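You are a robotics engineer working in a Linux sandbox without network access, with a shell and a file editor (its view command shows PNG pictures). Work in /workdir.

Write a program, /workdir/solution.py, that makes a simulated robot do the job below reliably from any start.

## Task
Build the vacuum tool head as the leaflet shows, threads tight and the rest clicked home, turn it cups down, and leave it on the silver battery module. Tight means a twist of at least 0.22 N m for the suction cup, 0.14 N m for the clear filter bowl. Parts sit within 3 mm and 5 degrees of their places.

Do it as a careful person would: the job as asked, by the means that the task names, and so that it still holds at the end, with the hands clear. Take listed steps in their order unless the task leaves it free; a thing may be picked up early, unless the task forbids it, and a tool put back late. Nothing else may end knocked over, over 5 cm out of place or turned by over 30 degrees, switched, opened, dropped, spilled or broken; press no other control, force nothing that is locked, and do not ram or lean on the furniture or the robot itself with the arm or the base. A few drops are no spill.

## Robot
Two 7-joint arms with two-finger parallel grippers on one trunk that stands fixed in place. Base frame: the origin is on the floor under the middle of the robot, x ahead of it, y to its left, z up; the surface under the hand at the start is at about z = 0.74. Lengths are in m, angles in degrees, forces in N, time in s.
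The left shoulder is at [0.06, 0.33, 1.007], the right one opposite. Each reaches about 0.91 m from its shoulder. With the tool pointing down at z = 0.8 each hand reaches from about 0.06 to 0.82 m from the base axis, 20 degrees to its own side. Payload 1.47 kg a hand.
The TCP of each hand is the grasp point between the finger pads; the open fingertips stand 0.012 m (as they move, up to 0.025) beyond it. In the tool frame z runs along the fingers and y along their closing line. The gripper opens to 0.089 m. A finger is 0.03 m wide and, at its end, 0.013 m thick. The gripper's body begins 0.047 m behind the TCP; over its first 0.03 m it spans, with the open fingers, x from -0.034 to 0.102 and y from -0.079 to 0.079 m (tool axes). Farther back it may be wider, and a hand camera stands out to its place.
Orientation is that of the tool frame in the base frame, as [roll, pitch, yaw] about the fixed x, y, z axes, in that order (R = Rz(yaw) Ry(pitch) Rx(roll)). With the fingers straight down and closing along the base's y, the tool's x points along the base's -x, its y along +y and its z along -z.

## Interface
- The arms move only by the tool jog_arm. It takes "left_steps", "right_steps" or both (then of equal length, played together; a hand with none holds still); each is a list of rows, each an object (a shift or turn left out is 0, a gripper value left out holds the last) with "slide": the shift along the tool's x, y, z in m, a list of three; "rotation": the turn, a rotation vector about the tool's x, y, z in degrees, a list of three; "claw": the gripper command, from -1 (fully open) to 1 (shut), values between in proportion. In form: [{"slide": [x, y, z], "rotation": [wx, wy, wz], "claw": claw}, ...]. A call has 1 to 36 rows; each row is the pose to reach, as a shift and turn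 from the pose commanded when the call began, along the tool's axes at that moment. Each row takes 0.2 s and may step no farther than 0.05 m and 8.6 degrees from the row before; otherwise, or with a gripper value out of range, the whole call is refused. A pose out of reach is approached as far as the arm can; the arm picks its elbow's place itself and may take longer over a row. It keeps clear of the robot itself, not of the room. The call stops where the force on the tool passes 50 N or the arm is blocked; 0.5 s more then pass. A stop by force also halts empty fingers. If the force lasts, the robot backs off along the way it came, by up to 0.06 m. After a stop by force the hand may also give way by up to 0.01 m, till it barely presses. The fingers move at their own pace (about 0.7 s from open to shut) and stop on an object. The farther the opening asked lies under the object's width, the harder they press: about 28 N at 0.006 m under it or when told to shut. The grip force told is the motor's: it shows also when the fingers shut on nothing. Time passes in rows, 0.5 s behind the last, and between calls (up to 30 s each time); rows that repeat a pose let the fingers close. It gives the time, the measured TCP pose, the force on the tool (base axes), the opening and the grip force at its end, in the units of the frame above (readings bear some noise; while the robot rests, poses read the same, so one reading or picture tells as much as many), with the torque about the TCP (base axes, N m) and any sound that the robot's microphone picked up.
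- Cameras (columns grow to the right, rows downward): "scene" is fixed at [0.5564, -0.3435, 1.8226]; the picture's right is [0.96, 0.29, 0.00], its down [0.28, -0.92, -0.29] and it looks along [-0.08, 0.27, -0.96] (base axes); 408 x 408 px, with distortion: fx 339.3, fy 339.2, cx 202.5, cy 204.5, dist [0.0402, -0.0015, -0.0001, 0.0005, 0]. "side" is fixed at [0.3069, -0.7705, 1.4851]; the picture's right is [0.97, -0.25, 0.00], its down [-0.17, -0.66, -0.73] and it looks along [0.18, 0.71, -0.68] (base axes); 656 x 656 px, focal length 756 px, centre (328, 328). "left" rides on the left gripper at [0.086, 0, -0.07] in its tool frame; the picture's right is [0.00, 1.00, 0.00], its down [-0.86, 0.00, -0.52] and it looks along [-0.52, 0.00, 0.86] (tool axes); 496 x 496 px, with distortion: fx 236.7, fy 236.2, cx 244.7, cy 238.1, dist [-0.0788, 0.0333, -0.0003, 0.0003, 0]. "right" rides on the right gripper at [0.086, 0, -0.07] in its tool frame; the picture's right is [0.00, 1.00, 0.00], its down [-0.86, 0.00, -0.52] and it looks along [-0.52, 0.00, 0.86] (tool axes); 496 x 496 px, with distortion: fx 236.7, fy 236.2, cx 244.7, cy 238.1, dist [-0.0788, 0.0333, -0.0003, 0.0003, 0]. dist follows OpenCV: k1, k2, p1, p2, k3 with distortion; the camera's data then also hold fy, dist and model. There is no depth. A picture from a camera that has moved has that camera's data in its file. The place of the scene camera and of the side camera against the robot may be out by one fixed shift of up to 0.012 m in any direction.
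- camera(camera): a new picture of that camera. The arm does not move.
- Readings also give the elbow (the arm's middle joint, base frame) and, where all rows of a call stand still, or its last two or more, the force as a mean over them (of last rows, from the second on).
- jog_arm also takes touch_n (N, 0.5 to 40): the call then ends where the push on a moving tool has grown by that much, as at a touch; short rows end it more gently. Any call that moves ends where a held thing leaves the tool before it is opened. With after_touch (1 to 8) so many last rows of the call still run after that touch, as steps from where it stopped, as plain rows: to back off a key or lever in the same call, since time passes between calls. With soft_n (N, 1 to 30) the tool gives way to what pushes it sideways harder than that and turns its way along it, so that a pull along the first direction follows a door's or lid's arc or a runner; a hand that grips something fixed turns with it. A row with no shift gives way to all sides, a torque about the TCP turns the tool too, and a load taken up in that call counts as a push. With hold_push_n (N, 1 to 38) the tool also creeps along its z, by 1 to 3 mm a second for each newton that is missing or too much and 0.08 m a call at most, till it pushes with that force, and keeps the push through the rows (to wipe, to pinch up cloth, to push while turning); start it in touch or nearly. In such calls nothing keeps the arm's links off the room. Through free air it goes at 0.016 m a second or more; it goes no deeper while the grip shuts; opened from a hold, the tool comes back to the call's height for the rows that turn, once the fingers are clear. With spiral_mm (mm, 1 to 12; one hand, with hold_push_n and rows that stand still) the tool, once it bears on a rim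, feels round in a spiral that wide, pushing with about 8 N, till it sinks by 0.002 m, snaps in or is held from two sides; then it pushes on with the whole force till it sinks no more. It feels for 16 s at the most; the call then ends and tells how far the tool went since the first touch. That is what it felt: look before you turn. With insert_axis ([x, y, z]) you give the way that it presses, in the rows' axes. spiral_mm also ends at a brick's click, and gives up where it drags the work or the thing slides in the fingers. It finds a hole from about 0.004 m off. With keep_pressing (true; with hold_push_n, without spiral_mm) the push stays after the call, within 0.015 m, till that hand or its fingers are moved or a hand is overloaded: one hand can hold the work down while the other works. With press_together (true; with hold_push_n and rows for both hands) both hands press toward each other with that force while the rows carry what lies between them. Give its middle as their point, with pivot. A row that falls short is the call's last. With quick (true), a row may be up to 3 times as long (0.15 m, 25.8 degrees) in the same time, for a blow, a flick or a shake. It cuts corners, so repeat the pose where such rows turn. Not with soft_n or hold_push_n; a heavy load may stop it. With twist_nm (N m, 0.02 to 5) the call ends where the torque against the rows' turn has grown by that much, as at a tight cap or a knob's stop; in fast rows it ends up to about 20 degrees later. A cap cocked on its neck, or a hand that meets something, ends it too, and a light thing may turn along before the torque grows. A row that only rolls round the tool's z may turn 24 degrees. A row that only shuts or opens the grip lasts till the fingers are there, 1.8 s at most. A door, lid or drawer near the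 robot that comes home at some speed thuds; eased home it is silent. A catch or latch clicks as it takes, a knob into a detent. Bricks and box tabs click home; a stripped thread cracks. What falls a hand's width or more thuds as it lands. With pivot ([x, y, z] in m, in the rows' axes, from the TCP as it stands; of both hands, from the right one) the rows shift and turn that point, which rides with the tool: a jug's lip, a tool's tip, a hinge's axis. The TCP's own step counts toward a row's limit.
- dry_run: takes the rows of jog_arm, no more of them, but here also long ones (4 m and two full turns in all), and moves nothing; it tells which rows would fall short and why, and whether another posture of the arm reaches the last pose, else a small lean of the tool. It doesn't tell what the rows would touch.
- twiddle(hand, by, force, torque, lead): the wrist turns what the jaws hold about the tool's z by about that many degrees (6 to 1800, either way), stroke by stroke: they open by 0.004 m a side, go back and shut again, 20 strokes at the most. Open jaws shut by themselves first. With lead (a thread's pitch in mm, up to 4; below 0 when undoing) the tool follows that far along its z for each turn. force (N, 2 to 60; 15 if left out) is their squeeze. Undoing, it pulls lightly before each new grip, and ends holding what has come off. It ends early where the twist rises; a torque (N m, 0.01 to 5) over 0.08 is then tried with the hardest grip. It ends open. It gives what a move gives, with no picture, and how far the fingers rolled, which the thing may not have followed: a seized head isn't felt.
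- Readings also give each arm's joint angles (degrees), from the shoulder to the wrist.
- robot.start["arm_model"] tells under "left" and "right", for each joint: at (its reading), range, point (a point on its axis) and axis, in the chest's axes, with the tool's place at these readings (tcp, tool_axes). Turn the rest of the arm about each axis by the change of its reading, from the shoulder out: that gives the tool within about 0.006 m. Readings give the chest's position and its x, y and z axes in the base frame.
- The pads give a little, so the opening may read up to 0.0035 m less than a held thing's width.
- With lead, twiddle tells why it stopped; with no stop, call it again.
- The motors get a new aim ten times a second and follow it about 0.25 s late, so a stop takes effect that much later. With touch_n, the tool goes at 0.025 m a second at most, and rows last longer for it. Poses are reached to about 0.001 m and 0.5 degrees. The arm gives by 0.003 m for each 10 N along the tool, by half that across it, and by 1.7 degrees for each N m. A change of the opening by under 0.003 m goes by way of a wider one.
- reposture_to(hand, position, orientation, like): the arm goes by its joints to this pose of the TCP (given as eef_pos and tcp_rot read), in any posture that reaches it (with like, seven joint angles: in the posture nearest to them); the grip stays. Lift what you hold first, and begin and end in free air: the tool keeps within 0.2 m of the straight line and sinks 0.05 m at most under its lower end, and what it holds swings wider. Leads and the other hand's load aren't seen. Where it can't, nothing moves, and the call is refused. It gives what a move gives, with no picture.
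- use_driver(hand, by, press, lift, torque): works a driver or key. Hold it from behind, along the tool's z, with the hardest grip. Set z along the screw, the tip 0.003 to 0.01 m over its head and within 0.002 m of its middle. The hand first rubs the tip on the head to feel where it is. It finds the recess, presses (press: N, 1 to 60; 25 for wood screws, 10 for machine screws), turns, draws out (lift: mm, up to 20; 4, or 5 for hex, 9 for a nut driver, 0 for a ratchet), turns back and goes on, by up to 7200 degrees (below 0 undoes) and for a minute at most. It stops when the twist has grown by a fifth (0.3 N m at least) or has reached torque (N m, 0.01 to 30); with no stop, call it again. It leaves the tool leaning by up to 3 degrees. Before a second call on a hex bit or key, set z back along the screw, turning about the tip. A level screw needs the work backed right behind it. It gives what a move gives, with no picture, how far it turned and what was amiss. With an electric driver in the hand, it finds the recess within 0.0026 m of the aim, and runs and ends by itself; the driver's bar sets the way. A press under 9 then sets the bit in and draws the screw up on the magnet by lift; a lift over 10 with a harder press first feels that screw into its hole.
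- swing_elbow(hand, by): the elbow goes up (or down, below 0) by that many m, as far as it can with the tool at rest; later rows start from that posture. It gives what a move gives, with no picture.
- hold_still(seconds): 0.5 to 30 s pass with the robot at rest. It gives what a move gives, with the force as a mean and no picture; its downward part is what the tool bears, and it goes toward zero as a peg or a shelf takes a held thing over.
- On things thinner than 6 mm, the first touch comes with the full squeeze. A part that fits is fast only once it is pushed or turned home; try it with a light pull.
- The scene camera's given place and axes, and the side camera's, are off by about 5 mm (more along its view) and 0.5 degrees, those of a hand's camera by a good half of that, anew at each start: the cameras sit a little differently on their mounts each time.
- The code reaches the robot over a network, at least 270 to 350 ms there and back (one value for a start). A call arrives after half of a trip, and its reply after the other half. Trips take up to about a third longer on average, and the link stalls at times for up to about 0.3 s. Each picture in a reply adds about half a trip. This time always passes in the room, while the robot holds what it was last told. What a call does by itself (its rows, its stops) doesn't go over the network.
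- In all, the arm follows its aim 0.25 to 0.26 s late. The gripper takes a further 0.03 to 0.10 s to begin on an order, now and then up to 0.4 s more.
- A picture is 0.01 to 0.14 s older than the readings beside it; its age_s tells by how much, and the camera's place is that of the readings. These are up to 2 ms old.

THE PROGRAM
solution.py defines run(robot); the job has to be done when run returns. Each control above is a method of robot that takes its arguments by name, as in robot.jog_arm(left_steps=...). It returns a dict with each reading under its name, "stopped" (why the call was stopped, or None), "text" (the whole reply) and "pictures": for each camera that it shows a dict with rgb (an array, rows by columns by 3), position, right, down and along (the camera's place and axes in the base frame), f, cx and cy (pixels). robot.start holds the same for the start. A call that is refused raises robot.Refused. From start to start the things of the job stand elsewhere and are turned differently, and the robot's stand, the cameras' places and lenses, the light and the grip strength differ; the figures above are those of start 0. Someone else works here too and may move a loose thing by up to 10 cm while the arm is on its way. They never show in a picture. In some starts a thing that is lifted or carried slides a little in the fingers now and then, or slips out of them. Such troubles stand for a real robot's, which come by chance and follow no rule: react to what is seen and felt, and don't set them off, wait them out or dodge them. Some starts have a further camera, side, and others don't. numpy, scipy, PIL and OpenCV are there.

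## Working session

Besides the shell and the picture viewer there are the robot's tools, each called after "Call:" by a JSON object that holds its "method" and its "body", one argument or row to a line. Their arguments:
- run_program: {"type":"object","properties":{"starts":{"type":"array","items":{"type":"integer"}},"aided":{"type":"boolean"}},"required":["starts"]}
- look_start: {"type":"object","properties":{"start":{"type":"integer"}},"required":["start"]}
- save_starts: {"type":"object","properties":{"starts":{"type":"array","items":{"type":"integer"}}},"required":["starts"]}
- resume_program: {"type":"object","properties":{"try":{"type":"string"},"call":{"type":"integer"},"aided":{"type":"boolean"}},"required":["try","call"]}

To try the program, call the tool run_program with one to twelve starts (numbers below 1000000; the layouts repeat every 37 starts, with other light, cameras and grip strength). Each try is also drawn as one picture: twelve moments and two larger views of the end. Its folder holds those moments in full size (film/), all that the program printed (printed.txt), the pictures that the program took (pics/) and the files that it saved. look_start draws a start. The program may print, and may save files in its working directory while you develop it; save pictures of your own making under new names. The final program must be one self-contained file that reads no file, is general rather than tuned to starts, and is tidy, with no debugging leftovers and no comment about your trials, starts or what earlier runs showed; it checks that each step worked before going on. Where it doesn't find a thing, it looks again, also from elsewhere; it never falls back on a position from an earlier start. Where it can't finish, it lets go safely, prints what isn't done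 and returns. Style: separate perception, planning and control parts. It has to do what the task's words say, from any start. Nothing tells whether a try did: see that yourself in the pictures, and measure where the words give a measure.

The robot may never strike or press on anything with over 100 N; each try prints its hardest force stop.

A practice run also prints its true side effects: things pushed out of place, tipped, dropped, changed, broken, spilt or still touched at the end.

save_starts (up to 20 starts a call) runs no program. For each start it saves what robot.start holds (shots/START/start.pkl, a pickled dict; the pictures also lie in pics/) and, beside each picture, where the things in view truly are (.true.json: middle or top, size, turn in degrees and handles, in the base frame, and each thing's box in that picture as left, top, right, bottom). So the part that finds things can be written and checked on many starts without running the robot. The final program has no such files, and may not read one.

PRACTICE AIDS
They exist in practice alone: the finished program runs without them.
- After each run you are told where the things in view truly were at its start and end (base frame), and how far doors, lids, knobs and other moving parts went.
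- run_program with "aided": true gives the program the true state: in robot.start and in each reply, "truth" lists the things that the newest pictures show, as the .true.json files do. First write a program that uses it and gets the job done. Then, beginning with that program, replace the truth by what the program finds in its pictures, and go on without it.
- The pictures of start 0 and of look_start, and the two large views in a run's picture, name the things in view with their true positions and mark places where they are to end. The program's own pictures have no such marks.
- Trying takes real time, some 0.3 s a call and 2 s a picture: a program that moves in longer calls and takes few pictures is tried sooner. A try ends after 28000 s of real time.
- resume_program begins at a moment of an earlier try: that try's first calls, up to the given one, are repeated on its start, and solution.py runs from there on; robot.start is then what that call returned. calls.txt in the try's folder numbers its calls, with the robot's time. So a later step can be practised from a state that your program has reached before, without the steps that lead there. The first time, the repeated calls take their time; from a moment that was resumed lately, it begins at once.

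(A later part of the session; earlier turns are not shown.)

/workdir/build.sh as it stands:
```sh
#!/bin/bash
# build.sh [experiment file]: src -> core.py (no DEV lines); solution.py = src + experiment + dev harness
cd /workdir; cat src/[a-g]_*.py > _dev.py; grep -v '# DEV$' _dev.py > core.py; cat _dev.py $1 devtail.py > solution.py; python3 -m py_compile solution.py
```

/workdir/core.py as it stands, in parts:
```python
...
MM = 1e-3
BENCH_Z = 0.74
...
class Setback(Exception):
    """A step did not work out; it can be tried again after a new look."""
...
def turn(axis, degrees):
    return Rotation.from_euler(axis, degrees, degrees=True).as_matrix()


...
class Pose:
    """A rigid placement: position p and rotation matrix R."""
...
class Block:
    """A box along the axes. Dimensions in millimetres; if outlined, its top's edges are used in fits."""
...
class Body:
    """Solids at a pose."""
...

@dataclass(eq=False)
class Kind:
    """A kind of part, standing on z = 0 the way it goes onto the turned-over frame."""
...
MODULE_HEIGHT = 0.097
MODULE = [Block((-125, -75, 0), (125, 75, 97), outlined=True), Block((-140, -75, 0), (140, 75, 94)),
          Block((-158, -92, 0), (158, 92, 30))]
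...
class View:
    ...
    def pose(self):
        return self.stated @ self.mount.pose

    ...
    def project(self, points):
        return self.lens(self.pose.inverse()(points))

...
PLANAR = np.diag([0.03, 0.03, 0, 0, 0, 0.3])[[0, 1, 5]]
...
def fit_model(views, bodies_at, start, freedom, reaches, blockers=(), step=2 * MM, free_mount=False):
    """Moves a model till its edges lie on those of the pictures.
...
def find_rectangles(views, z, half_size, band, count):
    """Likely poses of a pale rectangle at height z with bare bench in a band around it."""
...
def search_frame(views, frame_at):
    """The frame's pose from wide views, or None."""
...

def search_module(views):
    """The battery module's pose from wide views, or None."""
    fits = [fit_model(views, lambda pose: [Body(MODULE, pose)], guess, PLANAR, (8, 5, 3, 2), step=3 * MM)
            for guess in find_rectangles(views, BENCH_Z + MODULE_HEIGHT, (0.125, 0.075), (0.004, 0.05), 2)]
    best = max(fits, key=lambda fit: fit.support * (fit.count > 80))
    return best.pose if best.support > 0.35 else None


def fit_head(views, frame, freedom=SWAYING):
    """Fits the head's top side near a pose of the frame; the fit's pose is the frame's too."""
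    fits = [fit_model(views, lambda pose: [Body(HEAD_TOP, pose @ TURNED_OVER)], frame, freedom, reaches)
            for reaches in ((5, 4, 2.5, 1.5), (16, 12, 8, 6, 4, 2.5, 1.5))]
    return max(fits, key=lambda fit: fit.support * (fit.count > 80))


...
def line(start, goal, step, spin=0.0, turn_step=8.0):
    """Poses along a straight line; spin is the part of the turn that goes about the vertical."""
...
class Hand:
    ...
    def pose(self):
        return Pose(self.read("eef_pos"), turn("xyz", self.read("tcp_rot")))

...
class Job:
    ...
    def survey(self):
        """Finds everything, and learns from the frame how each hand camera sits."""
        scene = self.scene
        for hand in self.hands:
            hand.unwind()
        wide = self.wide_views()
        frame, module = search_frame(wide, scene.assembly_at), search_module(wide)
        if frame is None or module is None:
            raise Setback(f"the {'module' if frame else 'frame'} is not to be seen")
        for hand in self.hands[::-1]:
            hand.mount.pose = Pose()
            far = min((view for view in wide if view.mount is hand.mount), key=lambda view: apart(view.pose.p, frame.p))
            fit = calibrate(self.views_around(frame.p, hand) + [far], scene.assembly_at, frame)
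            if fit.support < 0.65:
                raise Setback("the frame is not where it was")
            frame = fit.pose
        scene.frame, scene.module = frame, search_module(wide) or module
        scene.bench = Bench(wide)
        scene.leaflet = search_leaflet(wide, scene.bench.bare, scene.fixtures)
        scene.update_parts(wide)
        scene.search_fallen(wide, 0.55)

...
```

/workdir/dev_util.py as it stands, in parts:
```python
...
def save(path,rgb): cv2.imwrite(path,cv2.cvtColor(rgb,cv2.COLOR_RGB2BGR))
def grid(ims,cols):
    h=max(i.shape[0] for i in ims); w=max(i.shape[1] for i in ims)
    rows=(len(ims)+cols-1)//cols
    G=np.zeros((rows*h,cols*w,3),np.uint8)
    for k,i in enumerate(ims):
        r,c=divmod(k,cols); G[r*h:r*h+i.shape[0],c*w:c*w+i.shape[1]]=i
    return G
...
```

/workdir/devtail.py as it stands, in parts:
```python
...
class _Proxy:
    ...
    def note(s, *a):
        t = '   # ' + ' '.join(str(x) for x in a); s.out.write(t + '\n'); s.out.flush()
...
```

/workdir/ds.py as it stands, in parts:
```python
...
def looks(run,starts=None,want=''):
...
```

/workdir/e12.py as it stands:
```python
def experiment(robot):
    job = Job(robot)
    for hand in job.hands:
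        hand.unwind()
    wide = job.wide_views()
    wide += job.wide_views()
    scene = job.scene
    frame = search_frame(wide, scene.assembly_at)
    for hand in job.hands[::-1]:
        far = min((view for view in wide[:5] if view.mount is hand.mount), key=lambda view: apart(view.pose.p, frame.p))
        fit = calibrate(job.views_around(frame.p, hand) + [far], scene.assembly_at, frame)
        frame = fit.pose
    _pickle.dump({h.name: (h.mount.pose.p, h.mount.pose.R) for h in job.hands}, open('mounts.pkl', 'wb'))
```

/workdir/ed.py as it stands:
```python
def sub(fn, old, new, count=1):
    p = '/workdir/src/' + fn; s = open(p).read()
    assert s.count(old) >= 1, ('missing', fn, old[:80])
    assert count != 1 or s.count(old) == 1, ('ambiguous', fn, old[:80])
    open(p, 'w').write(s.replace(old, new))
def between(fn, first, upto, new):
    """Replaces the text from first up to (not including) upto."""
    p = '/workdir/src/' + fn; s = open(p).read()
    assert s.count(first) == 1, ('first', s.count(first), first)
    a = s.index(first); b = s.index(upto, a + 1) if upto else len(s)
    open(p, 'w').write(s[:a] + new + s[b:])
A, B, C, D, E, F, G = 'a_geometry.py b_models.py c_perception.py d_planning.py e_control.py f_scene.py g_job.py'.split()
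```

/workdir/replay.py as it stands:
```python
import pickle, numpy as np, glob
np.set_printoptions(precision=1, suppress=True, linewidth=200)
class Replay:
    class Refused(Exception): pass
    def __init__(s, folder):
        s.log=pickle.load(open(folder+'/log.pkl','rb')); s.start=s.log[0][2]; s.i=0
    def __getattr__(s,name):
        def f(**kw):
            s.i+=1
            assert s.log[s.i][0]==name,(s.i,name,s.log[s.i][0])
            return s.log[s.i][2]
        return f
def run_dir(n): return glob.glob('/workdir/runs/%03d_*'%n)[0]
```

Call:
{"method": "run_program", "body": {
  "starts": [76,67,66,68,69,71,72,73,65,64,93,79],
  "aided": true
}}

```text
start 76: the program ran to its end; ended at 115 s after 50 calls; force stops 0; side effects: none; picture: runs/027_start76/film.png
truly, at the start (base frame, m): silver battery module top [0.51, -0.25, 0.837], turned -90.0 degrees; tool head frame middle [0.387, 0.023, 0.778], turned -92.0 degrees; red spacer middle [0.565, 0.133, 0.76], turned -139.0 degrees; red spacer middle [0.389, 0.445, 0.76], turned 61.0 degrees; red spacer middle [0.532, 0.296, 0.76], turned -21.0 degrees; red spacer middle [0.614, 0.158, 0.76], turned -161.0 degrees; white filter middle [0.493, 0.224, 0.752], turned 22.0 degrees; suction cup middle [0.388, 0.174, 0.758], turned -100.0 degrees; suction cup middle [0.488, 0.016, 0.758], turned -104.0 degrees; suction cup middle [0.415, 0.333, 0.758], turned 118.0 degrees; suction cup middle [0.62, 0.103, 0.758], turned 14.0 degrees; clear filter bowl middle [0.586, -0.065, 0.759], turned 62.0 degrees; yellow ejector middle [0.45, 0.243, 0.757], turned -153.0 degrees; black silencer middle [0.467, 0.154, 0.752], turned -158.0 degrees; orange tipped sensor middle [0.707,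 0.346, 0.758], turned -65.0 degrees; orange tipped sensor middle [0.557, 0.067, 0.758], turned -146.0 degrees
truly, at the end (base frame, m): silver battery module top [0.51, -0.25, 0.837], turned -90.0 degrees; tool head frame middle [0.387, 0.023, 0.778], turned -92.0 degrees; red spacer middle [0.565, 0.133, 0.76], turned -139.0 degrees; red spacer middle [0.389, 0.445, 0.76], turned 61.0 degrees; red spacer middle [0.532, 0.296, 0.76], turned -21.0 degrees; red spacer middle [0.614, 0.158, 0.76], turned -161.0 degrees; white filter middle [0.493, 0.224, 0.752], turned 22.0 degrees; suction cup middle [0.388, 0.174, 0.758], turned -100.0 degrees; suction cup middle [0.488, 0.016, 0.758], turned -104.0 degrees; suction cup middle [0.415, 0.333, 0.758], turned 118.0 degrees; suction cup middle [0.62, 0.103, 0.758], turned 14.0 degrees; clear filter bowl middle [0.586, -0.065, 0.759], turned 62.0 degrees; yellow ejector middle [0.45, 0.243, 0.757], turned -153.0 degrees; black silencer middle [0.467, 0.154, 0.752], turned -158.0 degrees; orange tipped sensor middle [0.707, 0.346, 0.758], turned -65.0 degrees; orange tipped sensor middle [0.557, 0.067, 0.758], turned -146.0 degrees
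cpu 6

start 67: the program ran to its end; ended at 117 s after 52 calls; force stops 0; side effects: none; picture: runs/027_start67/film.png
truly, at the start (base frame, m): silver battery module top [0.46, -0.35, 0.837], turned -90.0 degrees; tool head frame middle [0.391, -0.028, 0.778], turned -91.0 degrees; red spacer middle [0.459, 0.267, 0.76], turned -47.0 degrees; red spacer middle [0.561, 0.235, 0.76], turned 91.0 degrees; red spacer middle [0.303, -0.04, 0.76], turned 59.0 degrees; red spacer middle [0.52, 0.329, 0.76], turned -43.0 degrees; white filter middle [0.61, -0.149, 0.752], turned 169.0 degrees; suction cup middle [0.553, 0.132, 0.758], turned -76.0 degrees; suction cup middle [0.347, 0.252, 0.758], turned -81.0 degrees; suction cup middle [0.494, 0.06, 0.758], turned 100.0 degrees; suction cup middle [0.504, -0.011, 0.758], turned 146.0 degrees; clear filter bowl middle [0.479, -0.156, 0.759], turned 16.0 degrees; yellow ejector middle [0.632, -0.027, 0.757], turned -9.0 degrees; black silencer middle [0.584, -0.186, 0.752], turned -179.0 degrees; orange tipped sensor middle [0.586, -0.024, 0.758], turned 99.0 degrees; orange tipped sensor middle [0.404, 0.116, 0.758], turned 19.0 degrees
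truly, at the end (base frame, m): silver battery module top [0.46, -0.35, 0.837], turned -90.0 degrees; tool head frame middle [0.391, -0.028, 0.778], turned -91.0 degrees; red spacer middle [0.459, 0.267, 0.76], turned -47.0 degrees; red spacer middle [0.561, 0.235, 0.76], turned 91.0 degrees; red spacer middle [0.303, -0.04, 0.76], turned 59.0 degrees; red spacer middle [0.52, 0.329, 0.76], turned -43.0 degrees; white filter middle [0.61, -0.149, 0.752], turned 169.0 degrees; suction cup middle [0.553, 0.132, 0.758], turned -76.0 degrees; suction cup middle [0.347, 0.252, 0.758], turned -81.0 degrees; suction cup middle [0.494, 0.06, 0.758], turned 100.0 degrees; suction cup middle [0.504, -0.011, 0.758], turned 146.0 degrees; clear filter bowl middle [0.479, -0.156, 0.759], turned 16.0 degrees; yellow ejector middle [0.632, -0.027, 0.757], turned -9.0 degrees; black silencer middle [0.584, -0.186, 0.752], turned -179.0 degrees; orange tipped sensor middle [0.586, -0.024, 0.758], turned 99.0 degrees; orange tipped sensor middle [0.404, 0.116, 0.758], turned 19.0 degrees
cpu 7

start 66: the program ran to its end; ended at 115 s after 52 calls; force stops 0; side effects: none; picture: runs/027_start66/film.png
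truly, at the start (base frame, m): silver battery module top [0.56, -0.3, 0.837], turned -90.0 degrees; tool head frame middle [0.466, 0.049, 0.778], turned 0.0 degrees; red spacer middle [0.455, -0.086, 0.76], turned 7.0 degrees; red spacer middle [0.73, 0.287, 0.76], turned 37.0 degrees; red spacer middle [0.73, 0.114, 0.76], turned -8.0 degrees; red spacer middle [0.671, 0.203, 0.76], turned -33.0 degrees; white filter middle [0.583, -0.047, 0.752], turned 71.0 degrees; suction cup middle [0.611, 0.239, 0.758], turned -76.0 degrees; suction cup middle [0.422, 0.341, 0.758], turned -18.0 degrees; suction cup middle [0.453, 0.148, 0.758], turned -88.0 degrees; suction cup middle [0.758, -0.103, 0.758], turned -107.0 degrees; clear filter bowl middle [0.769, 0.017, 0.759], turned 42.0 degrees; yellow ejector middle [0.628, 0.068, 0.757], turned 55.0 degrees; black silencer middle [0.539, -0.061, 0.752], turned 48.0 degrees; orange tipped sensor middle [0.642, -0.08, 0.758], turned -80.0 degrees; orange tipped sensor middle [0.605, 0.168, 0.758], turned -23.0 degrees
truly, at the end (base frame, m): silver battery module top [0.56, -0.3, 0.837], turned -90.0 degrees; tool head frame middle [0.466, 0.049, 0.778], turned 0.0 degrees; red spacer middle [0.455, -0.086, 0.76], turned 7.0 degrees; red spacer middle [0.73, 0.287, 0.76], turned 37.0 degrees; red spacer middle [0.73, 0.114, 0.76], turned -8.0 degrees; red spacer middle [0.671, 0.203, 0.76], turned -33.0 degrees; white filter middle [0.583, -0.047, 0.752], turned 71.0 degrees; suction cup middle [0.611, 0.239, 0.758], turned -76.0 degrees; suction cup middle [0.422, 0.341, 0.758], turned -18.0 degrees; suction cup middle [0.453, 0.148, 0.758], turned -88.0 degrees; suction cup middle [0.758, -0.103, 0.758], turned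 -107.0 degrees; clear filter bowl middle [0.769, 0.017, 0.759], turned 42.0 degrees; yellow ejector middle [0.628, 0.068, 0.757], turned 55.0 degrees; black silencer middle [0.539, -0.061, 0.752], turned 48.0 degrees; orange tipped sensor middle [0.642, -0.08, 0.758], turned -80.0 degrees; orange tipped sensor middle [0.605, 0.168, 0.758], turned -23.0 degrees
cpu 7

start 68: the program ran to its end; ended at 105 s after 46 calls; force stops 0; side effects: none; picture: runs/027_start68/film.png
truly, at the start (base frame, m): silver battery module top [0.56, -0.3, 0.837], turned -90.0 degrees; tool head frame middle [0.5, 0.011, 0.778], turned -95.0 degrees; red spacer middle [0.612, 0.183, 0.76], turned 159.0 degrees; red spacer middle [0.433, 0.276, 0.76], turned 153.0 degrees; red spacer middle [0.685, 0.137, 0.76], turned -93.0 degrees; red spacer middle [0.425, 0.194, 0.76], turned 17.0 degrees; white filter middle [0.591, 0.047, 0.752], turned 17.0 degrees; suction cup middle [0.776, 0.078, 0.758], turned 117.0 degrees; suction cup middle [0.667, 0.038, 0.758], turned 179.0 degrees; suction cup middle [0.622, -0.041, 0.758], turned 150.0 degrees; suction cup middle [0.511, 0.239, 0.758], turned 104.0 degrees; clear filter bowl middle [0.698, 0.191, 0.759], turned 2.0 degrees; yellow ejector middle [0.479, 0.405, 0.757], turned -38.0 degrees; black silencer middle [0.408, 0.003, 0.752], turned -91.0 degrees; orange tipped sensor middle [0.638, 0.127, 0.758], turned 52.0 degrees; orange tipped sensor middle [0.723, 0.023, 0.758], turned -144.0 degrees
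truly, at the end (base frame, m): silver battery module top [0.56, -0.3, 0.837], turned -90.0 degrees; tool head frame middle [0.5, 0.011, 0.778], turned -95.0 degrees; red spacer middle [0.612, 0.183, 0.76], turned 159.0 degrees; red spacer middle [0.433, 0.276, 0.76], turned 153.0 degrees; red spacer middle [0.685, 0.137, 0.76], turned -93.0 degrees; red spacer middle [0.425, 0.194, 0.76], turned 17.0 degrees; white filter middle [0.591, 0.047, 0.752], turned 17.0 degrees; suction cup middle [0.776, 0.078, 0.758], turned 117.0 degrees; suction cup middle [0.667, 0.038, 0.758], turned 179.0 degrees; suction cup middle [0.622, -0.041, 0.758], turned 150.0 degrees; suction cup middle [0.511, 0.239, 0.758], turned 104.0 degrees; clear filter bowl middle [0.698, 0.191, 0.759], turned 2.0 degrees; yellow ejector middle [0.479, 0.405, 0.757], turned -38.0 degrees; black silencer middle [0.408, 0.003, 0.752], turned -91.0 degrees; orange tipped sensor middle [0.638, 0.127, 0.758], turned 52.0 degrees; orange tipped sensor middle [0.723, 0.023, 0.758], turned -144.0 degrees
cpu 8

start 69: the program ran to its end; ended at 109 s after 48 calls; force stops 0; side effects: none; picture: runs/027_start69/film.png
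truly, at the start (base frame, m): silver battery module top [0.61, -0.3, 0.837], turned -90.0 degrees; tool head frame middle [0.536, 0.006, 0.778], turned 2.0 degrees; red spacer middle [0.696, 0.307, 0.76], turned -88.0 degrees; red spacer middle [0.552, 0.21, 0.76], turned 60.0 degrees; red spacer middle [0.493, 0.26, 0.76], turned -155.0 degrees; red spacer middle [0.648, 0.092, 0.76], turned 88.0 degrees; white filter middle [0.478, 0.203, 0.752], turned 7.0 degrees; suction cup middle [0.832, 0.204, 0.758], turned 29.0 degrees; suction cup middle [0.524, 0.31, 0.758], turned 86.0 degrees; suction cup middle [0.513, 0.112, 0.758], turned 69.0 degrees; suction cup middle [0.644, 0.241, 0.758], turned 120.0 degrees; clear filter bowl middle [0.698, -0.071, 0.759], turned -93.0 degrees; yellow ejector middle [0.736, -0.171, 0.757], turned 118.0 degrees; black silencer middle [0.541, 0.259, 0.752], turned 6.0 degrees; orange tipped sensor middle [0.597, -0.11, 0.758], turned -139.0 degrees; orange tipped sensor middle [0.666, 0.16, 0.758], turned 64.0 degrees
truly, at the end (base frame, m): silver battery module top [0.61, -0.3, 0.837], turned -90.0 degrees; tool head frame middle [0.536, 0.006, 0.778], turned 2.0 degrees; red spacer middle [0.696, 0.307, 0.76], turned -88.0 degrees; red spacer middle [0.552, 0.21, 0.76], turned 60.0 degrees; red spacer middle [0.493, 0.26, 0.76], turned -155.0 degrees; red spacer middle [0.648, 0.092, 0.76], turned 88.0 degrees; white filter middle [0.478, 0.203, 0.752], turned 7.0 degrees; suction cup middle [0.832, 0.204, 0.758], turned 29.0 degrees; suction cup middle [0.524, 0.31, 0.758], turned 86.0 degrees; suction cup middle [0.513, 0.112, 0.758], turned 69.0 degrees; suction cup middle [0.644, 0.241, 0.758], turned 120.0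 degrees; clear filter bowl middle [0.698, -0.071, 0.759], turned -93.0 degrees; yellow ejector middle [0.736, -0.171, 0.757], turned 118.0 degrees; black silencer middle [0.541, 0.259, 0.752], turned 6.0 degrees; orange tipped sensor middle [0.597, -0.11, 0.758], turned -139.0 degrees; orange tipped sensor middle [0.666, 0.16, 0.758], turned 64.0 degrees
cpu 8

start 71: the program ran to its end; ended at 121 s after 55 calls; force stops 0; side effects: none; picture: runs/027_start71/film.png
truly, at the start (base frame, m): silver battery module top [0.46, -0.25, 0.837], turned -90.0 degrees; tool head frame middle [0.376, 0.066, 0.778], turned 0.0 degrees; red spacer middle [0.554, 0.415, 0.76], turned -109.0 degrees; red spacer middle [0.394, 0.259, 0.76], turned 88.0 degrees; red spacer middle [0.356, 0.309, 0.76], turned 57.0 degrees; red spacer middle [0.425, 0.323, 0.76], turned -22.0 degrees; white filter middle [0.311, 0.233, 0.752], turned -17.0 degrees; suction cup middle [0.636, 0.391, 0.758], turned -17.0 degrees; suction cup middle [0.352, 0.384, 0.758], turned 74.0 degrees; suction cup middle [0.538, 0.134, 0.758], turned 38.0 degrees; suction cup middle [0.451, 0.236, 0.758], turned 148.0 degrees; clear filter bowl middle [0.674, -0.022, 0.759], turned -14.0 degrees; yellow ejector middle [0.458, 0.145, 0.757], turned 114.0 degrees; black silencer middle [0.553, 0.258, 0.752], turned -17.0 degrees; orange tipped sensor middle [0.579, 0.187, 0.758], turned -8.0 degrees; orange tipped sensor middle [0.661, -0.069, 0.758], turned -57.0 degrees
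truly, at the end (base frame, m): silver battery module top [0.46, -0.25, 0.837], turned -90.0 degrees; tool head frame middle [0.376, 0.066, 0.778], turned 0.0 degrees; red spacer middle [0.554, 0.415, 0.76], turned -109.0 degrees; red spacer middle [0.394, 0.259, 0.76], turned 88.0 degrees; red spacer middle [0.356, 0.309, 0.76], turned 57.0 degrees; red spacer middle [0.425, 0.323, 0.76], turned -22.0 degrees; white filter middle [0.311, 0.233, 0.752], turned -17.0 degrees; suction cup middle [0.636, 0.391, 0.758], turned -17.0 degrees; suction cup middle [0.352, 0.384, 0.758], turned 74.0 degrees; suction cup middle [0.538, 0.134, 0.758], turned 38.0 degrees; suction cup middle [0.451, 0.236, 0.758], turned 148.0 degrees; clear filter bowl middle [0.674, -0.022, 0.759], turned -14.0 degrees; yellow ejector middle [0.458, 0.145, 0.757], turned 114.0 degrees; black silencer middle [0.553, 0.258, 0.752], turned -17.0 degrees; orange tipped sensor middle [0.579, 0.187, 0.758], turned -8.0 degrees; orange tipped sensor middle [0.661, -0.069, 0.758], turned -57.0 degrees
cpu 7

start 72: the program ran to its end; ended at 107 s after 45 calls; force stops 0; side effects: none; picture: runs/027_start72/film.png
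truly, at the start (base frame, m): silver battery module top [0.51, -0.2, 0.837], turned -90.0 degrees; tool head frame middle [0.432, 0.119, 0.778], turned 92.0 degrees; red spacer middle [0.544, 0.252, 0.76], turned 77.0 degrees; red spacer middle [0.537, 0.421, 0.76], turned 71.0 degrees; red spacer middle [0.388, 0.277, 0.76], turned 26.0 degrees; red spacer middle [0.44, 0.331, 0.76], turned 80.0 degrees; white filter middle [0.484, 0.468, 0.752], turned 163.0 degrees; suction cup middle [0.647, 0.289, 0.758], turned -179.0 degrees; suction cup middle [0.718, 0.288, 0.758], turned 171.0 degrees; suction cup middle [0.579, 0.164, 0.758], turned -70.0 degrees; suction cup middle [0.689, 0.399, 0.758], turned -83.0 degrees; clear filter bowl middle [0.652, 0.191, 0.759], turned 103.0 degrees; yellow ejector middle [0.478, 0.375, 0.757], turned 47.0 degrees; black silencer middle [0.595, -0.008, 0.752], turned -174.0 degrees; orange tipped sensor middle [0.548, 0.029, 0.758], turned 92.0 degrees; orange tipped sensor middle [0.723, 0.072, 0.758], turned 141.0 degrees
truly, at the end (base frame, m): silver battery module top [0.51, -0.2, 0.837], turned -90.0 degrees; tool head frame middle [0.432, 0.119, 0.778], turned 92.0 degrees; red spacer middle [0.544, 0.252, 0.76], turned 77.0 degrees; red spacer middle [0.537, 0.421, 0.76], turned 71.0 degrees; red spacer middle [0.388, 0.277, 0.76], turned 26.0 degrees; red spacer middle [0.44, 0.331, 0.76], turned 80.0 degrees; white filter middle [0.484, 0.468, 0.752], turned 163.0 degrees; suction cup middle [0.647, 0.289, 0.758], turned -179.0 degrees; suction cup middle [0.718, 0.288, 0.758], turned 171.0 degrees; suction cup middle [0.579, 0.164, 0.758], turned -70.0 degrees; suction cup middle [0.689, 0.399, 0.758],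 turned -83.0 degrees; clear filter bowl middle [0.652, 0.191, 0.759], turned 103.0 degrees; yellow ejector middle [0.478, 0.375, 0.757], turned 47.0 degrees; black silencer middle [0.595, -0.008, 0.752], turned -174.0 degrees; orange tipped sensor middle [0.548, 0.029, 0.758], turned 92.0 degrees; orange tipped sensor middle [0.723, 0.072, 0.758], turned 141.0 degrees
cpu 8

start 73: the program ran to its end; ended at 122 s after 49 calls; force stops 0; side effects: none; picture: runs/027_start73/film.png
truly, at the start (base frame, m): silver battery module top [0.46, -0.25, 0.837], turned -90.0 degrees; tool head frame middle [0.38, 0.084, 0.778], turned 89.0 degrees; red spacer middle [0.528, 0.012, 0.76], turned -90.0 degrees; red spacer middle [0.496, 0.329, 0.76], turned 163.0 degrees; red spacer middle [0.328, 0.234, 0.76], turned 112.0 degrees; red spacer middle [0.3, 0.176, 0.76], turned 3.0 degrees; white filter middle [0.505, -0.04, 0.752], turned -170.0 degrees; suction cup middle [0.584, 0.337, 0.758], turned 78.0 degrees; suction cup middle [0.382, 0.223, 0.758], turned -96.0 degrees; suction cup middle [0.562, 0.072, 0.758], turned -157.0 degrees; suction cup middle [0.337, 0.417, 0.758], turned -23.0 degrees; clear filter bowl middle [0.483, 0.046, 0.759], turned -101.0 degrees; yellow ejector middle [0.559, 0.259, 0.757], turned -166.0 degrees; black silencer middle [0.599, -0.058, 0.752], turned -143.0 degrees; orange tipped sensor middle [0.458, 0.258, 0.758], turned -131.0 degrees; orange tipped sensor middle [0.596, 0.153, 0.758], turned 119.0 degrees
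truly, at the end (base frame, m): silver battery module top [0.46, -0.25, 0.837], turned -90.0 degrees; tool head frame middle [0.38, 0.084, 0.778], turned 89.0 degrees; red spacer middle [0.528, 0.012, 0.76], turned -90.0 degrees; red spacer middle [0.496, 0.329, 0.76], turned 163.0 degrees; red spacer middle [0.328, 0.234, 0.76], turned 112.0 degrees; red spacer middle [0.3, 0.176, 0.76], turned 3.0 degrees; white filter middle [0.505, -0.04, 0.752], turned -170.0 degrees; suction cup middle [0.584, 0.337, 0.758], turned 78.0 degrees; suction cup middle [0.382, 0.223, 0.758], turned -96.0 degrees; suction cup middle [0.562, 0.072, 0.758], turned -157.0 degrees; suction cup middle [0.337, 0.417, 0.758], turned -23.0 degrees; clear filter bowl middle [0.483, 0.046, 0.759], turned -101.0 degrees; yellow ejector middle [0.559, 0.259, 0.757], turned -166.0 degrees; black silencer middle [0.599, -0.058, 0.752], turned -143.0 degrees; orange tipped sensor middle [0.458, 0.258, 0.758], turned -131.0 degrees; orange tipped sensor middle [0.596, 0.153, 0.758], turned 119.0 degrees
cpu 7

start 65: the program ran to its end; ended at 111 s after 50 calls; force stops 0; side effects: none; picture: runs/027_start65/film.png
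truly, at the start (base frame, m): silver battery module top [0.51, -0.25, 0.837], turned -90.0 degrees; tool head frame middle [0.417, 0.05, 0.778], turned 99.0 degrees; red spacer middle [0.469, 0.298, 0.76], turned 118.0 degrees; red spacer middle [0.363, 0.452, 0.76], turned 45.0 degrees; red spacer middle [0.721, -0.003, 0.76], turned 175.0 degrees; red spacer middle [0.535, 0.206, 0.76], turned 131.0 degrees; white filter middle [0.426, 0.357, 0.752], turned -114.0 degrees; suction cup middle [0.543, 0.328, 0.758], turned 132.0 degrees; suction cup middle [0.697, 0.231, 0.758], turned 112.0 degrees; suction cup middle [0.632, 0.431, 0.758], turned 131.0 degrees; suction cup middle [0.736, 0.14, 0.758], turned 60.0 degrees; clear filter bowl middle [0.54, -0.044, 0.759], turned -155.0 degrees; yellow ejector middle [0.611, 0.222, 0.757], turned 54.0 degrees; black silencer middle [0.603, -0.023, 0.752], turned -139.0 degrees; orange tipped sensor middle [0.396, 0.261, 0.758], turned 156.0 degrees; orange tipped sensor middle [0.698, 0.039, 0.758], turned -37.0 degrees
truly, at the end (base frame, m): silver battery module top [0.51, -0.25, 0.837], turned -90.0 degrees; tool head frame middle [0.417, 0.05, 0.778], turned 99.0 degrees; red spacer middle [0.469, 0.298, 0.76], turned 118.0 degrees; red spacer middle [0.363, 0.452, 0.76], turned 45.0 degrees; red spacer middle [0.721, -0.003, 0.76], turned 175.0 degrees; red spacer middle [0.535, 0.206, 0.76], turned 131.0 degrees; white filter middle [0.426, 0.357, 0.752], turned -114.0 degrees; suction cup middle [0.543, 0.328, 0.758], turned 132.0 degrees; suction cup middle [0.697, 0.231, 0.758], turned 112.0 degrees; suction cup middle [0.632, 0.431, 0.758], turned 131.0 degrees; suction cup middle [0.736, 0.14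, 0.758], turned 60.0 degrees; clear filter bowl middle [0.54, -0.044, 0.759], turned -155.0 degrees; yellow ejector middle [0.611, 0.222, 0.757], turned 54.0 degrees; black silencer middle [0.603, -0.023, 0.752], turned -139.0 degrees; orange tipped sensor middle [0.396, 0.261, 0.758], turned 156.0 degrees; orange tipped sensor middle [0.698, 0.039, 0.758], turned -37.0 degrees
cpu 7

start 64: the program ran to its end; ended at 110 s after 47 calls; force stops 0; side effects: none; picture: runs/027_start64/film.png
truly, at the start (base frame, m): silver battery module top [0.56, -0.35, 0.837], turned -90.0 degrees; tool head frame middle [0.521, -0.025, 0.778], turned -90.0 degrees; red spacer middle [0.62, 0.102, 0.76], turned -91.0 degrees; red spacer middle [0.538, 0.231, 0.76], turned 127.0 degrees; red spacer middle [0.41, 0.059, 0.76], turned -31.0 degrees; red spacer middle [0.586, 0.169, 0.76], turned -143.0 degrees; white filter middle [0.707, -0.022, 0.752], turned 2.0 degrees; suction cup middle [0.587, 0.278, 0.758], turned -179.0 degrees; suction cup middle [0.477, 0.328, 0.758], turned 75.0 degrees; suction cup middle [0.628, -0.024, 0.758], turned 18.0 degrees; suction cup middle [0.76, 0.191, 0.758], turned -71.0 degrees; clear filter bowl middle [0.637, 0.049, 0.759], turned 123.0 degrees; yellow ejector middle [0.737, -0.154, 0.757], turned -179.0 degrees; black silencer middle [0.692, 0.13, 0.752], turned 110.0 degrees; orange tipped sensor middle [0.671, -0.129, 0.758], turned 131.0 degrees; orange tipped sensor middle [0.74, 0.033, 0.758], turned 170.0 degrees
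truly, at the end (base frame, m): silver battery module top [0.56, -0.35, 0.837], turned -90.0 degrees; tool head frame middle [0.521, -0.025, 0.778], turned -90.0 degrees; red spacer middle [0.62, 0.102, 0.76], turned -91.0 degrees; red spacer middle [0.538, 0.231, 0.76], turned 127.0 degrees; red spacer middle [0.41, 0.059, 0.76], turned -31.0 degrees; red spacer middle [0.586, 0.169, 0.76], turned -143.0 degrees; white filter middle [0.707, -0.022, 0.752], turned 2.0 degrees; suction cup middle [0.587, 0.278, 0.758], turned -179.0 degrees; suction cup middle [0.477, 0.328, 0.758], turned 75.0 degrees; suction cup middle [0.628, -0.024, 0.758], turned 18.0 degrees; suction cup middle [0.76, 0.191, 0.758], turned -71.0 degrees; clear filter bowl middle [0.637, 0.049, 0.759], turned 123.0 degrees; yellow ejector middle [0.737, -0.154, 0.757], turned -179.0 degrees; black silencer middle [0.692, 0.13, 0.752], turned 110.0 degrees; orange tipped sensor middle [0.671, -0.129, 0.758], turned 131.0 degrees; orange tipped sensor middle [0.74, 0.033, 0.758], turned 170.0 degrees
cpu 7

start 93: the program ran to its end; ended at 108 s after 47 calls; force stops 0; side effects: none; picture: runs/027_start93/film.png
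truly, at the start (base frame, m): silver battery module top [0.56, -0.3, 0.837], turned -90.0 degrees; tool head frame middle [0.49, 0.03, 0.778], turned -90.0 degrees; red spacer middle [0.586, -0.032, 0.76], turned 66.0 degrees; red spacer middle [0.403, 0.162, 0.76], turned -130.0 degrees; red spacer middle [0.633, 0.216, 0.76], turned -141.0 degrees; red spacer middle [0.585, 0.065, 0.76], turned -38.0 degrees; white filter middle [0.652, 0.015, 0.752], turned -81.0 degrees; suction cup middle [0.576, 0.297, 0.758], turned 140.0 degrees; suction cup middle [0.561, 0.21, 0.758], turned -64.0 degrees; suction cup middle [0.457, 0.36, 0.758], turned -82.0 degrees; suction cup middle [0.684, 0.098, 0.758], turned 128.0 degrees; clear filter bowl middle [0.591, -0.086, 0.759], turned 70.0 degrees; yellow ejector middle [0.398, 0.046, 0.757], turned 162.0 degrees; black silencer middle [0.694, -0.147, 0.752], turned -37.0 degrees; orange tipped sensor middle [0.464, -0.126, 0.758], turned -42.0 degrees; orange tipped sensor middle [0.588, 0.007, 0.758], turned -66.0 degrees
truly, at the end (base frame, m): silver battery module top [0.56, -0.3, 0.837], turned -90.0 degrees; tool head frame middle [0.49, 0.03, 0.778], turned -90.0 degrees; red spacer middle [0.586, -0.032, 0.76], turned 66.0 degrees; red spacer middle [0.403, 0.162, 0.76], turned -130.0 degrees; red spacer middle [0.633, 0.216, 0.76], turned -141.0 degrees; red spacer middle [0.585, 0.065, 0.76], turned -38.0 degrees; white filter middle [0.652, 0.015, 0.752], turned -81.0 degrees; suction cup middle [0.576, 0.297, 0.758], turned 140.0 degrees; suction cup middle [0.561, 0.21, 0.758], turned -64.0 degrees; suction cup middle [0.457, 0.36, 0.758], turned -82.0 degrees; suction cup middle [0.684, 0.098,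 0.758], turned 128.0 degrees; clear filter bowl middle [0.591, -0.086, 0.759], turned 70.0 degrees; yellow ejector middle [0.398, 0.046, 0.757], turned 162.0 degrees; black silencer middle [0.694, -0.147, 0.752], turned -37.0 degrees; orange tipped sensor middle [0.464, -0.126, 0.758], turned -42.0 degrees; orange tipped sensor middle [0.588, 0.007, 0.758], turned -66.0 degrees
cpu 7

start 79: the program ran to its end; ended at 107 s after 46 calls; force stops 0; side effects: none; picture: runs/027_start79/film.png
truly, at the start (base frame, m): silver battery module top [0.56, -0.35, 0.837], turned -90.0 degrees; tool head frame middle [0.478, -0.043, 0.778], turned -90.0 degrees; red spacer middle [0.571, -0.144, 0.76], turned 68.0 degrees; red spacer middle [0.484, 0.152, 0.76], turned -113.0 degrees; red spacer middle [0.573, 0.322, 0.76], turned 168.0 degrees; red spacer middle [0.499, 0.095, 0.76], turned 157.0 degrees; white filter middle [0.625, 0.322, 0.752], turned -55.0 degrees; suction cup middle [0.675, -0.144, 0.758], turned -158.0 degrees; suction cup middle [0.445, 0.304, 0.758], turned -85.0 degrees; suction cup middle [0.718, 0.057, 0.758], turned 18.0 degrees; suction cup middle [0.633, -0.056, 0.758], turned -8.0 degrees; clear filter bowl middle [0.702, 0.15, 0.759], turned 84.0 degrees; yellow ejector middle [0.558, 0.143, 0.757], turned -105.0 degrees; black silencer middle [0.686, 0.235, 0.752], turned -121.0 degrees; orange tipped sensor middle [0.651, 0.169, 0.758], turned -120.0 degrees; orange tipped sensor middle [0.614, 0.105, 0.758], turned -19.0 degrees
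truly, at the end (base frame, m): silver battery module top [0.56, -0.35, 0.837], turned -90.0 degrees; tool head frame middle [0.478, -0.043, 0.778], turned -90.0 degrees; red spacer middle [0.571, -0.144, 0.76], turned 68.0 degrees; red spacer middle [0.484, 0.152, 0.76], turned -113.0 degrees; red spacer middle [0.573, 0.322, 0.76], turned 168.0 degrees; red spacer middle [0.499, 0.095, 0.76], turned 157.0 degrees; white filter middle [0.625, 0.322, 0.752], turned -55.0 degrees; suction cup middle [0.675, -0.144, 0.758], turned -158.0 degrees; suction cup middle [0.445, 0.304, 0.758], turned -85.0 degrees; suction cup middle [0.718, 0.057, 0.758], turned 18.0 degrees; suction cup middle [0.633, -0.056, 0.758], turned -8.0 degrees; clear filter bowl middle [0.702, 0.15, 0.759], turned 84.0 degrees; yellow ejector middle [0.558, 0.143, 0.757], turned -105.0 degrees; black silencer middle [0.686, 0.235, 0.752], turned -121.0 degrees; orange tipped sensor middle [0.651, 0.169, 0.758], turned -120.0 degrees; orange tipped sensor middle [0.614, 0.105, 0.758], turned -19.0 degrees
cpu 7
```

```bash
cd /workdir && export OMP_NUM_THREADS=1 OPENBLAS_NUM_THREADS=1; cat > t_mod.py <<'EOF'
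from ds import *
from dev_util import *
def data(st):
    Ls=list(looks(27,[st],'wide_views'))
    t=next(t for L in Ls for t in L['truth'] if 'module' in t['name'])
    c=t.get('top') or t.get('centre')
    return Ls,Pose((c[0],c[1],BENCH_Z),turn('z',t['yaw']))
def ortho(v,pose,z,half=(0.18,0.11),res=0.0005):
    x,y=np.meshgrid(np.arange(-half[0],half[0],res),np.arange(half[1],-half[1],-res))
    P=pose(np.stack([x,y,np.full_like(x,z)],-1))
    return cv2.remap(np.clip(v.image*1.1,0,255).astype(np.uint8),v.project(P).astype(np.float32),None,cv2.INTER_CUBIC)
if __name__=='__main__':
    ims=[]
    for st in (76,67,69):
        Ls,M=data(st)
        for i in (0,1,5):
            im=ortho(Ls[i]['view'],M,0.097,res=0.0006)
            for x in (-125,125): cv2.line(im,(int((x+180)/.6),0),(int((x+180)/.6),40),(255,0,255),1)
            for y in (-75,75): cv2.line(im,(0,int((110-y)/.6)),(40,int((110-y)/.6)),(255,0,255),1)
            ims.append(im)
    save('v/a.png',grid(ims,3))
EOF
python t_mod.py
```

```text
(no output)
```

View /workdir/v/a.png

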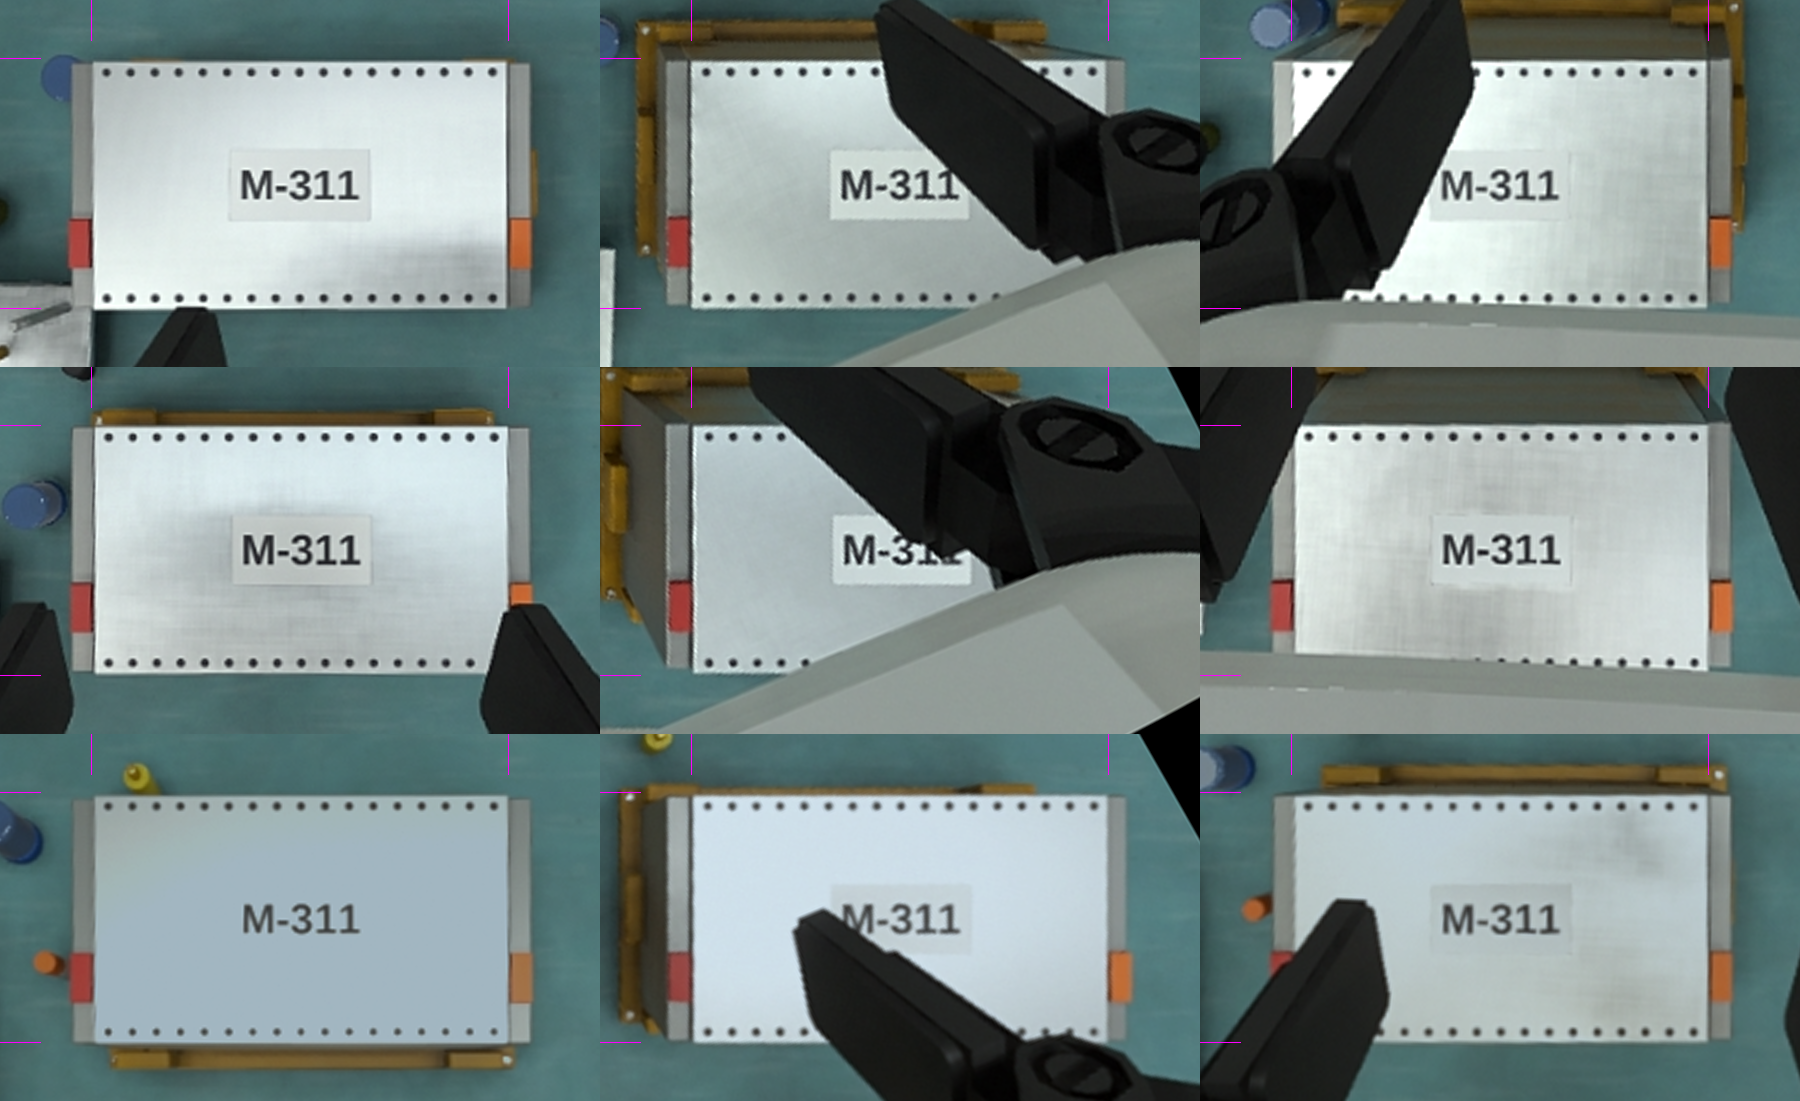

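```bash
cd /workdir && export OMP_NUM_THREADS=1 OPENBLAS_NUM_THREADS=1; cat > t_mod2.py <<'EOF'
from t_mod import *
from scipy.optimize import minimize
D=[data(st) for st in (76,67,66,68,69,71,72,73,65,64,93,79)]
def model(a,b,h,c,d,e): return [Block((-a,-b,0),(a,b,h),outlined=True),Block((-c,-d,0),(c,d,e),outlined=True)]
def cost(p):
    M=model(*p); s=[]
    for Ls,T in D[::2]:
        V=[L['view'] for L in Ls][:5]
        s.append(fit_model(V,lambda pose:[Body(M,pose)],T,PLANAR,(3,2),step=4*MM).support)
    return -np.mean(s)
p=np.array([124,74,97,137,73.5,94.])
best=cost(p); print(best)
for step in (1,0.5,0.25):
  for it in range(2):
    for i in range(6):
        for sg in (1,-1):
            while True:
                q=p.copy(); q[i]+=sg*step; c=cost(q)
                if c<best-1e-4: best,p=c,q
                else: break
  print(step,p,best,flush=True)
EOF
timeout 550 python t_mod2.py
```

```text
-0.7370926042397817
1 [124.   74.   96.  139.   73.5  93. ] -0.9437875052293142
0.5 [124.5  74.5  96.  139.   73.5  93. ] -0.968536376953125
0.25 [124.25  74.75  95.75 139.25  73.75  93.  ] -0.9784640769163767
```

```bash
cd /workdir && export OMP_NUM_THREADS=1 OPENBLAS_NUM_THREADS=1; cat > p.py <<'EOF'
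from ed import *
between(B,'MODULE = [Block','@dataclass(eq=False)\nclass Seat','''MODULE = [Block((-124.3, -74.7, 0), (124.3, 74.7, 95.8), outlined=True),
          Block((-139.2, -73.8, 0), (139.2, 73.8, 93), outlined=True), Block((-158, -92, 0), (158, 92, 30))]


''')
between(C,'def search_module(views):','def fit_head','''def search_module(views):
    """The battery module's pose from wide views, or None."""
    guesses = find_rectangles(views, BENCH_Z + MODULE_HEIGHT, (0.137, 0.075), (0.004, 0.05), 2)
    fits = [fit_model(views, lambda pose: [Body(MODULE, pose)], guess @ Pose((along, across, 0)), PLANAR, (8, 5, 3, 2),
                      step=4 * MM) for guess, along, across in product(guesses, (-0.014, 0, 0.014), (-0.006, 0.006))]
    best = max(fits, key=lambda fit: fit.support * (fit.count > 80))
    note('module', best.pose.p * 1000, best.pose.yaw, '%.2f' % best.support, best.count)  # DEV
    return best.pose if best.support > 0.6 else None


''')
sub(G,'''        frame, module = search_frame(wide, scene.assembly_at), search_module(wide)
        if frame is None or module is None:
            raise Setback(f"the {'module' if frame else 'frame'} is not to be seen")
''','''        frame = search_frame(wide, scene.assembly_at)
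        if frame is None:
            raise Setback("the frame is not to be seen")
''')
sub(G,'''        scene.frame, scene.module = frame, search_module(wide) or module
''','''        scene.frame, scene.module = frame, search_module(wide)
        if scene.module is None:
            raise Setback("the module is not to be seen")
''')
EOF
python p.py; ./build.sh; cat > t_mod3.py <<'EOF'
from t_mod import *
import time
for st in (76,67,66,68,69,71,72,73,65,64,93,79):
    Ls,T=data(st); V=[L['view'] for L in Ls]; out=[]
    for vs in (V[:5],V[5:]):
        t=time.time(); m=search_module(vs); t=time.time()-t
        g=find_rectangles(vs, BENCH_Z + MODULE_HEIGHT, (0.137, 0.075), (0.004, 0.05), 2)[0]
        out.append('guess %s %.0f'%((g.p-T.p)[:2]*1000,g.yaw)+(' NONE' if m is None else ' -> %s %.1f s%.2f'%((m.p-T.p)[:2]*1000,m.yaw,fit_model(vs,lambda p:[Body(MODULE,p)],m,PLANAR,(2,)).support))+' %.1fs'%t)
    print(st,' | '.join(out))
EOF
python t_mod3.py
```

```text
76 guess [0. 0.] 90 -> [-0.73  0.79] 90.1 s0.93 1.7s | guess [0. 5.] 90 -> [-0.    0.94] 90.2 s0.85 1.3s
67 guess [5. 5.] 90 -> [ 0.02 -0.66] 90.1 s0.95 1.4s | guess [0. 5.] 95 -> [ 0.44 -0.29] 90.1 s0.97 1.4s
66 guess [0. 0.] 90 -> [0.25 0.31] 90.2 s0.99 1.7s | guess [5. 5.] 90 -> [ 0.9  -0.02] 90.3 s0.92 1.7s
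68 guess [0. 0.] 90 -> [0.23 0.51] 90.1 s0.95 1.4s | guess [0. 5.] 90 -> [0.56 0.3 ] 90.1 s0.84 1.7s
69 guess [-5.  0.] 90 -> [-1.08 -0.51] 90.1 s0.96 1.6s | guess [0. 0.] 90 -> [-0.84 -0.27] 90.1 s0.85 1.4s
71 guess [5. 0.] 90 -> [0.07 0.43] 90.0 s0.99 1.7s | guess [0. 5.] 90 -> [0.11 0.45] 90.0 s0.95 1.4s
72 guess [ 0. -5.] 90 -> [-0.93 -0.27] 90.1 s0.97 1.5s | guess [0. 0.] 90 -> [-1.05 -0.26] 90.1 s0.98 1.1s
73 guess [5. 0.] 90 -> [-0.53  0.2 ] 90.0 s0.98 1.5s | guess [-5.  5.] 90 -> [-0.54  0.23] 90.1 s0.97 1.7s
65 guess [0. 0.] 90 -> [-0.13  0.68] 90.0 s0.99 1.7s | guess [0. 5.] 90 -> [-0.21  0.75] 90.1 s0.98 1.3s
64 guess [0. 0.] 90 -> [-0.3   1.13] 90.1 s0.98 1.5s | guess [5. 5.] 90 -> [-0.44  1.06] 90.1 s0.80 1.8s
93 guess [0. 0.] 90 -> [ 1.06 -0.62] 90.2 s0.99 1.6s | guess [5. 0.] 90 -> [ 1.31 -1.17] 90.2 s0.82 1.5s
79 guess [0. 0.] 90 -> [-0.8 -1. ] 90.1 s0.95 1.4s | guess [0. 5.] 90 -> [-0.41 -1.29] 89.9 s0.93 1.4s
```

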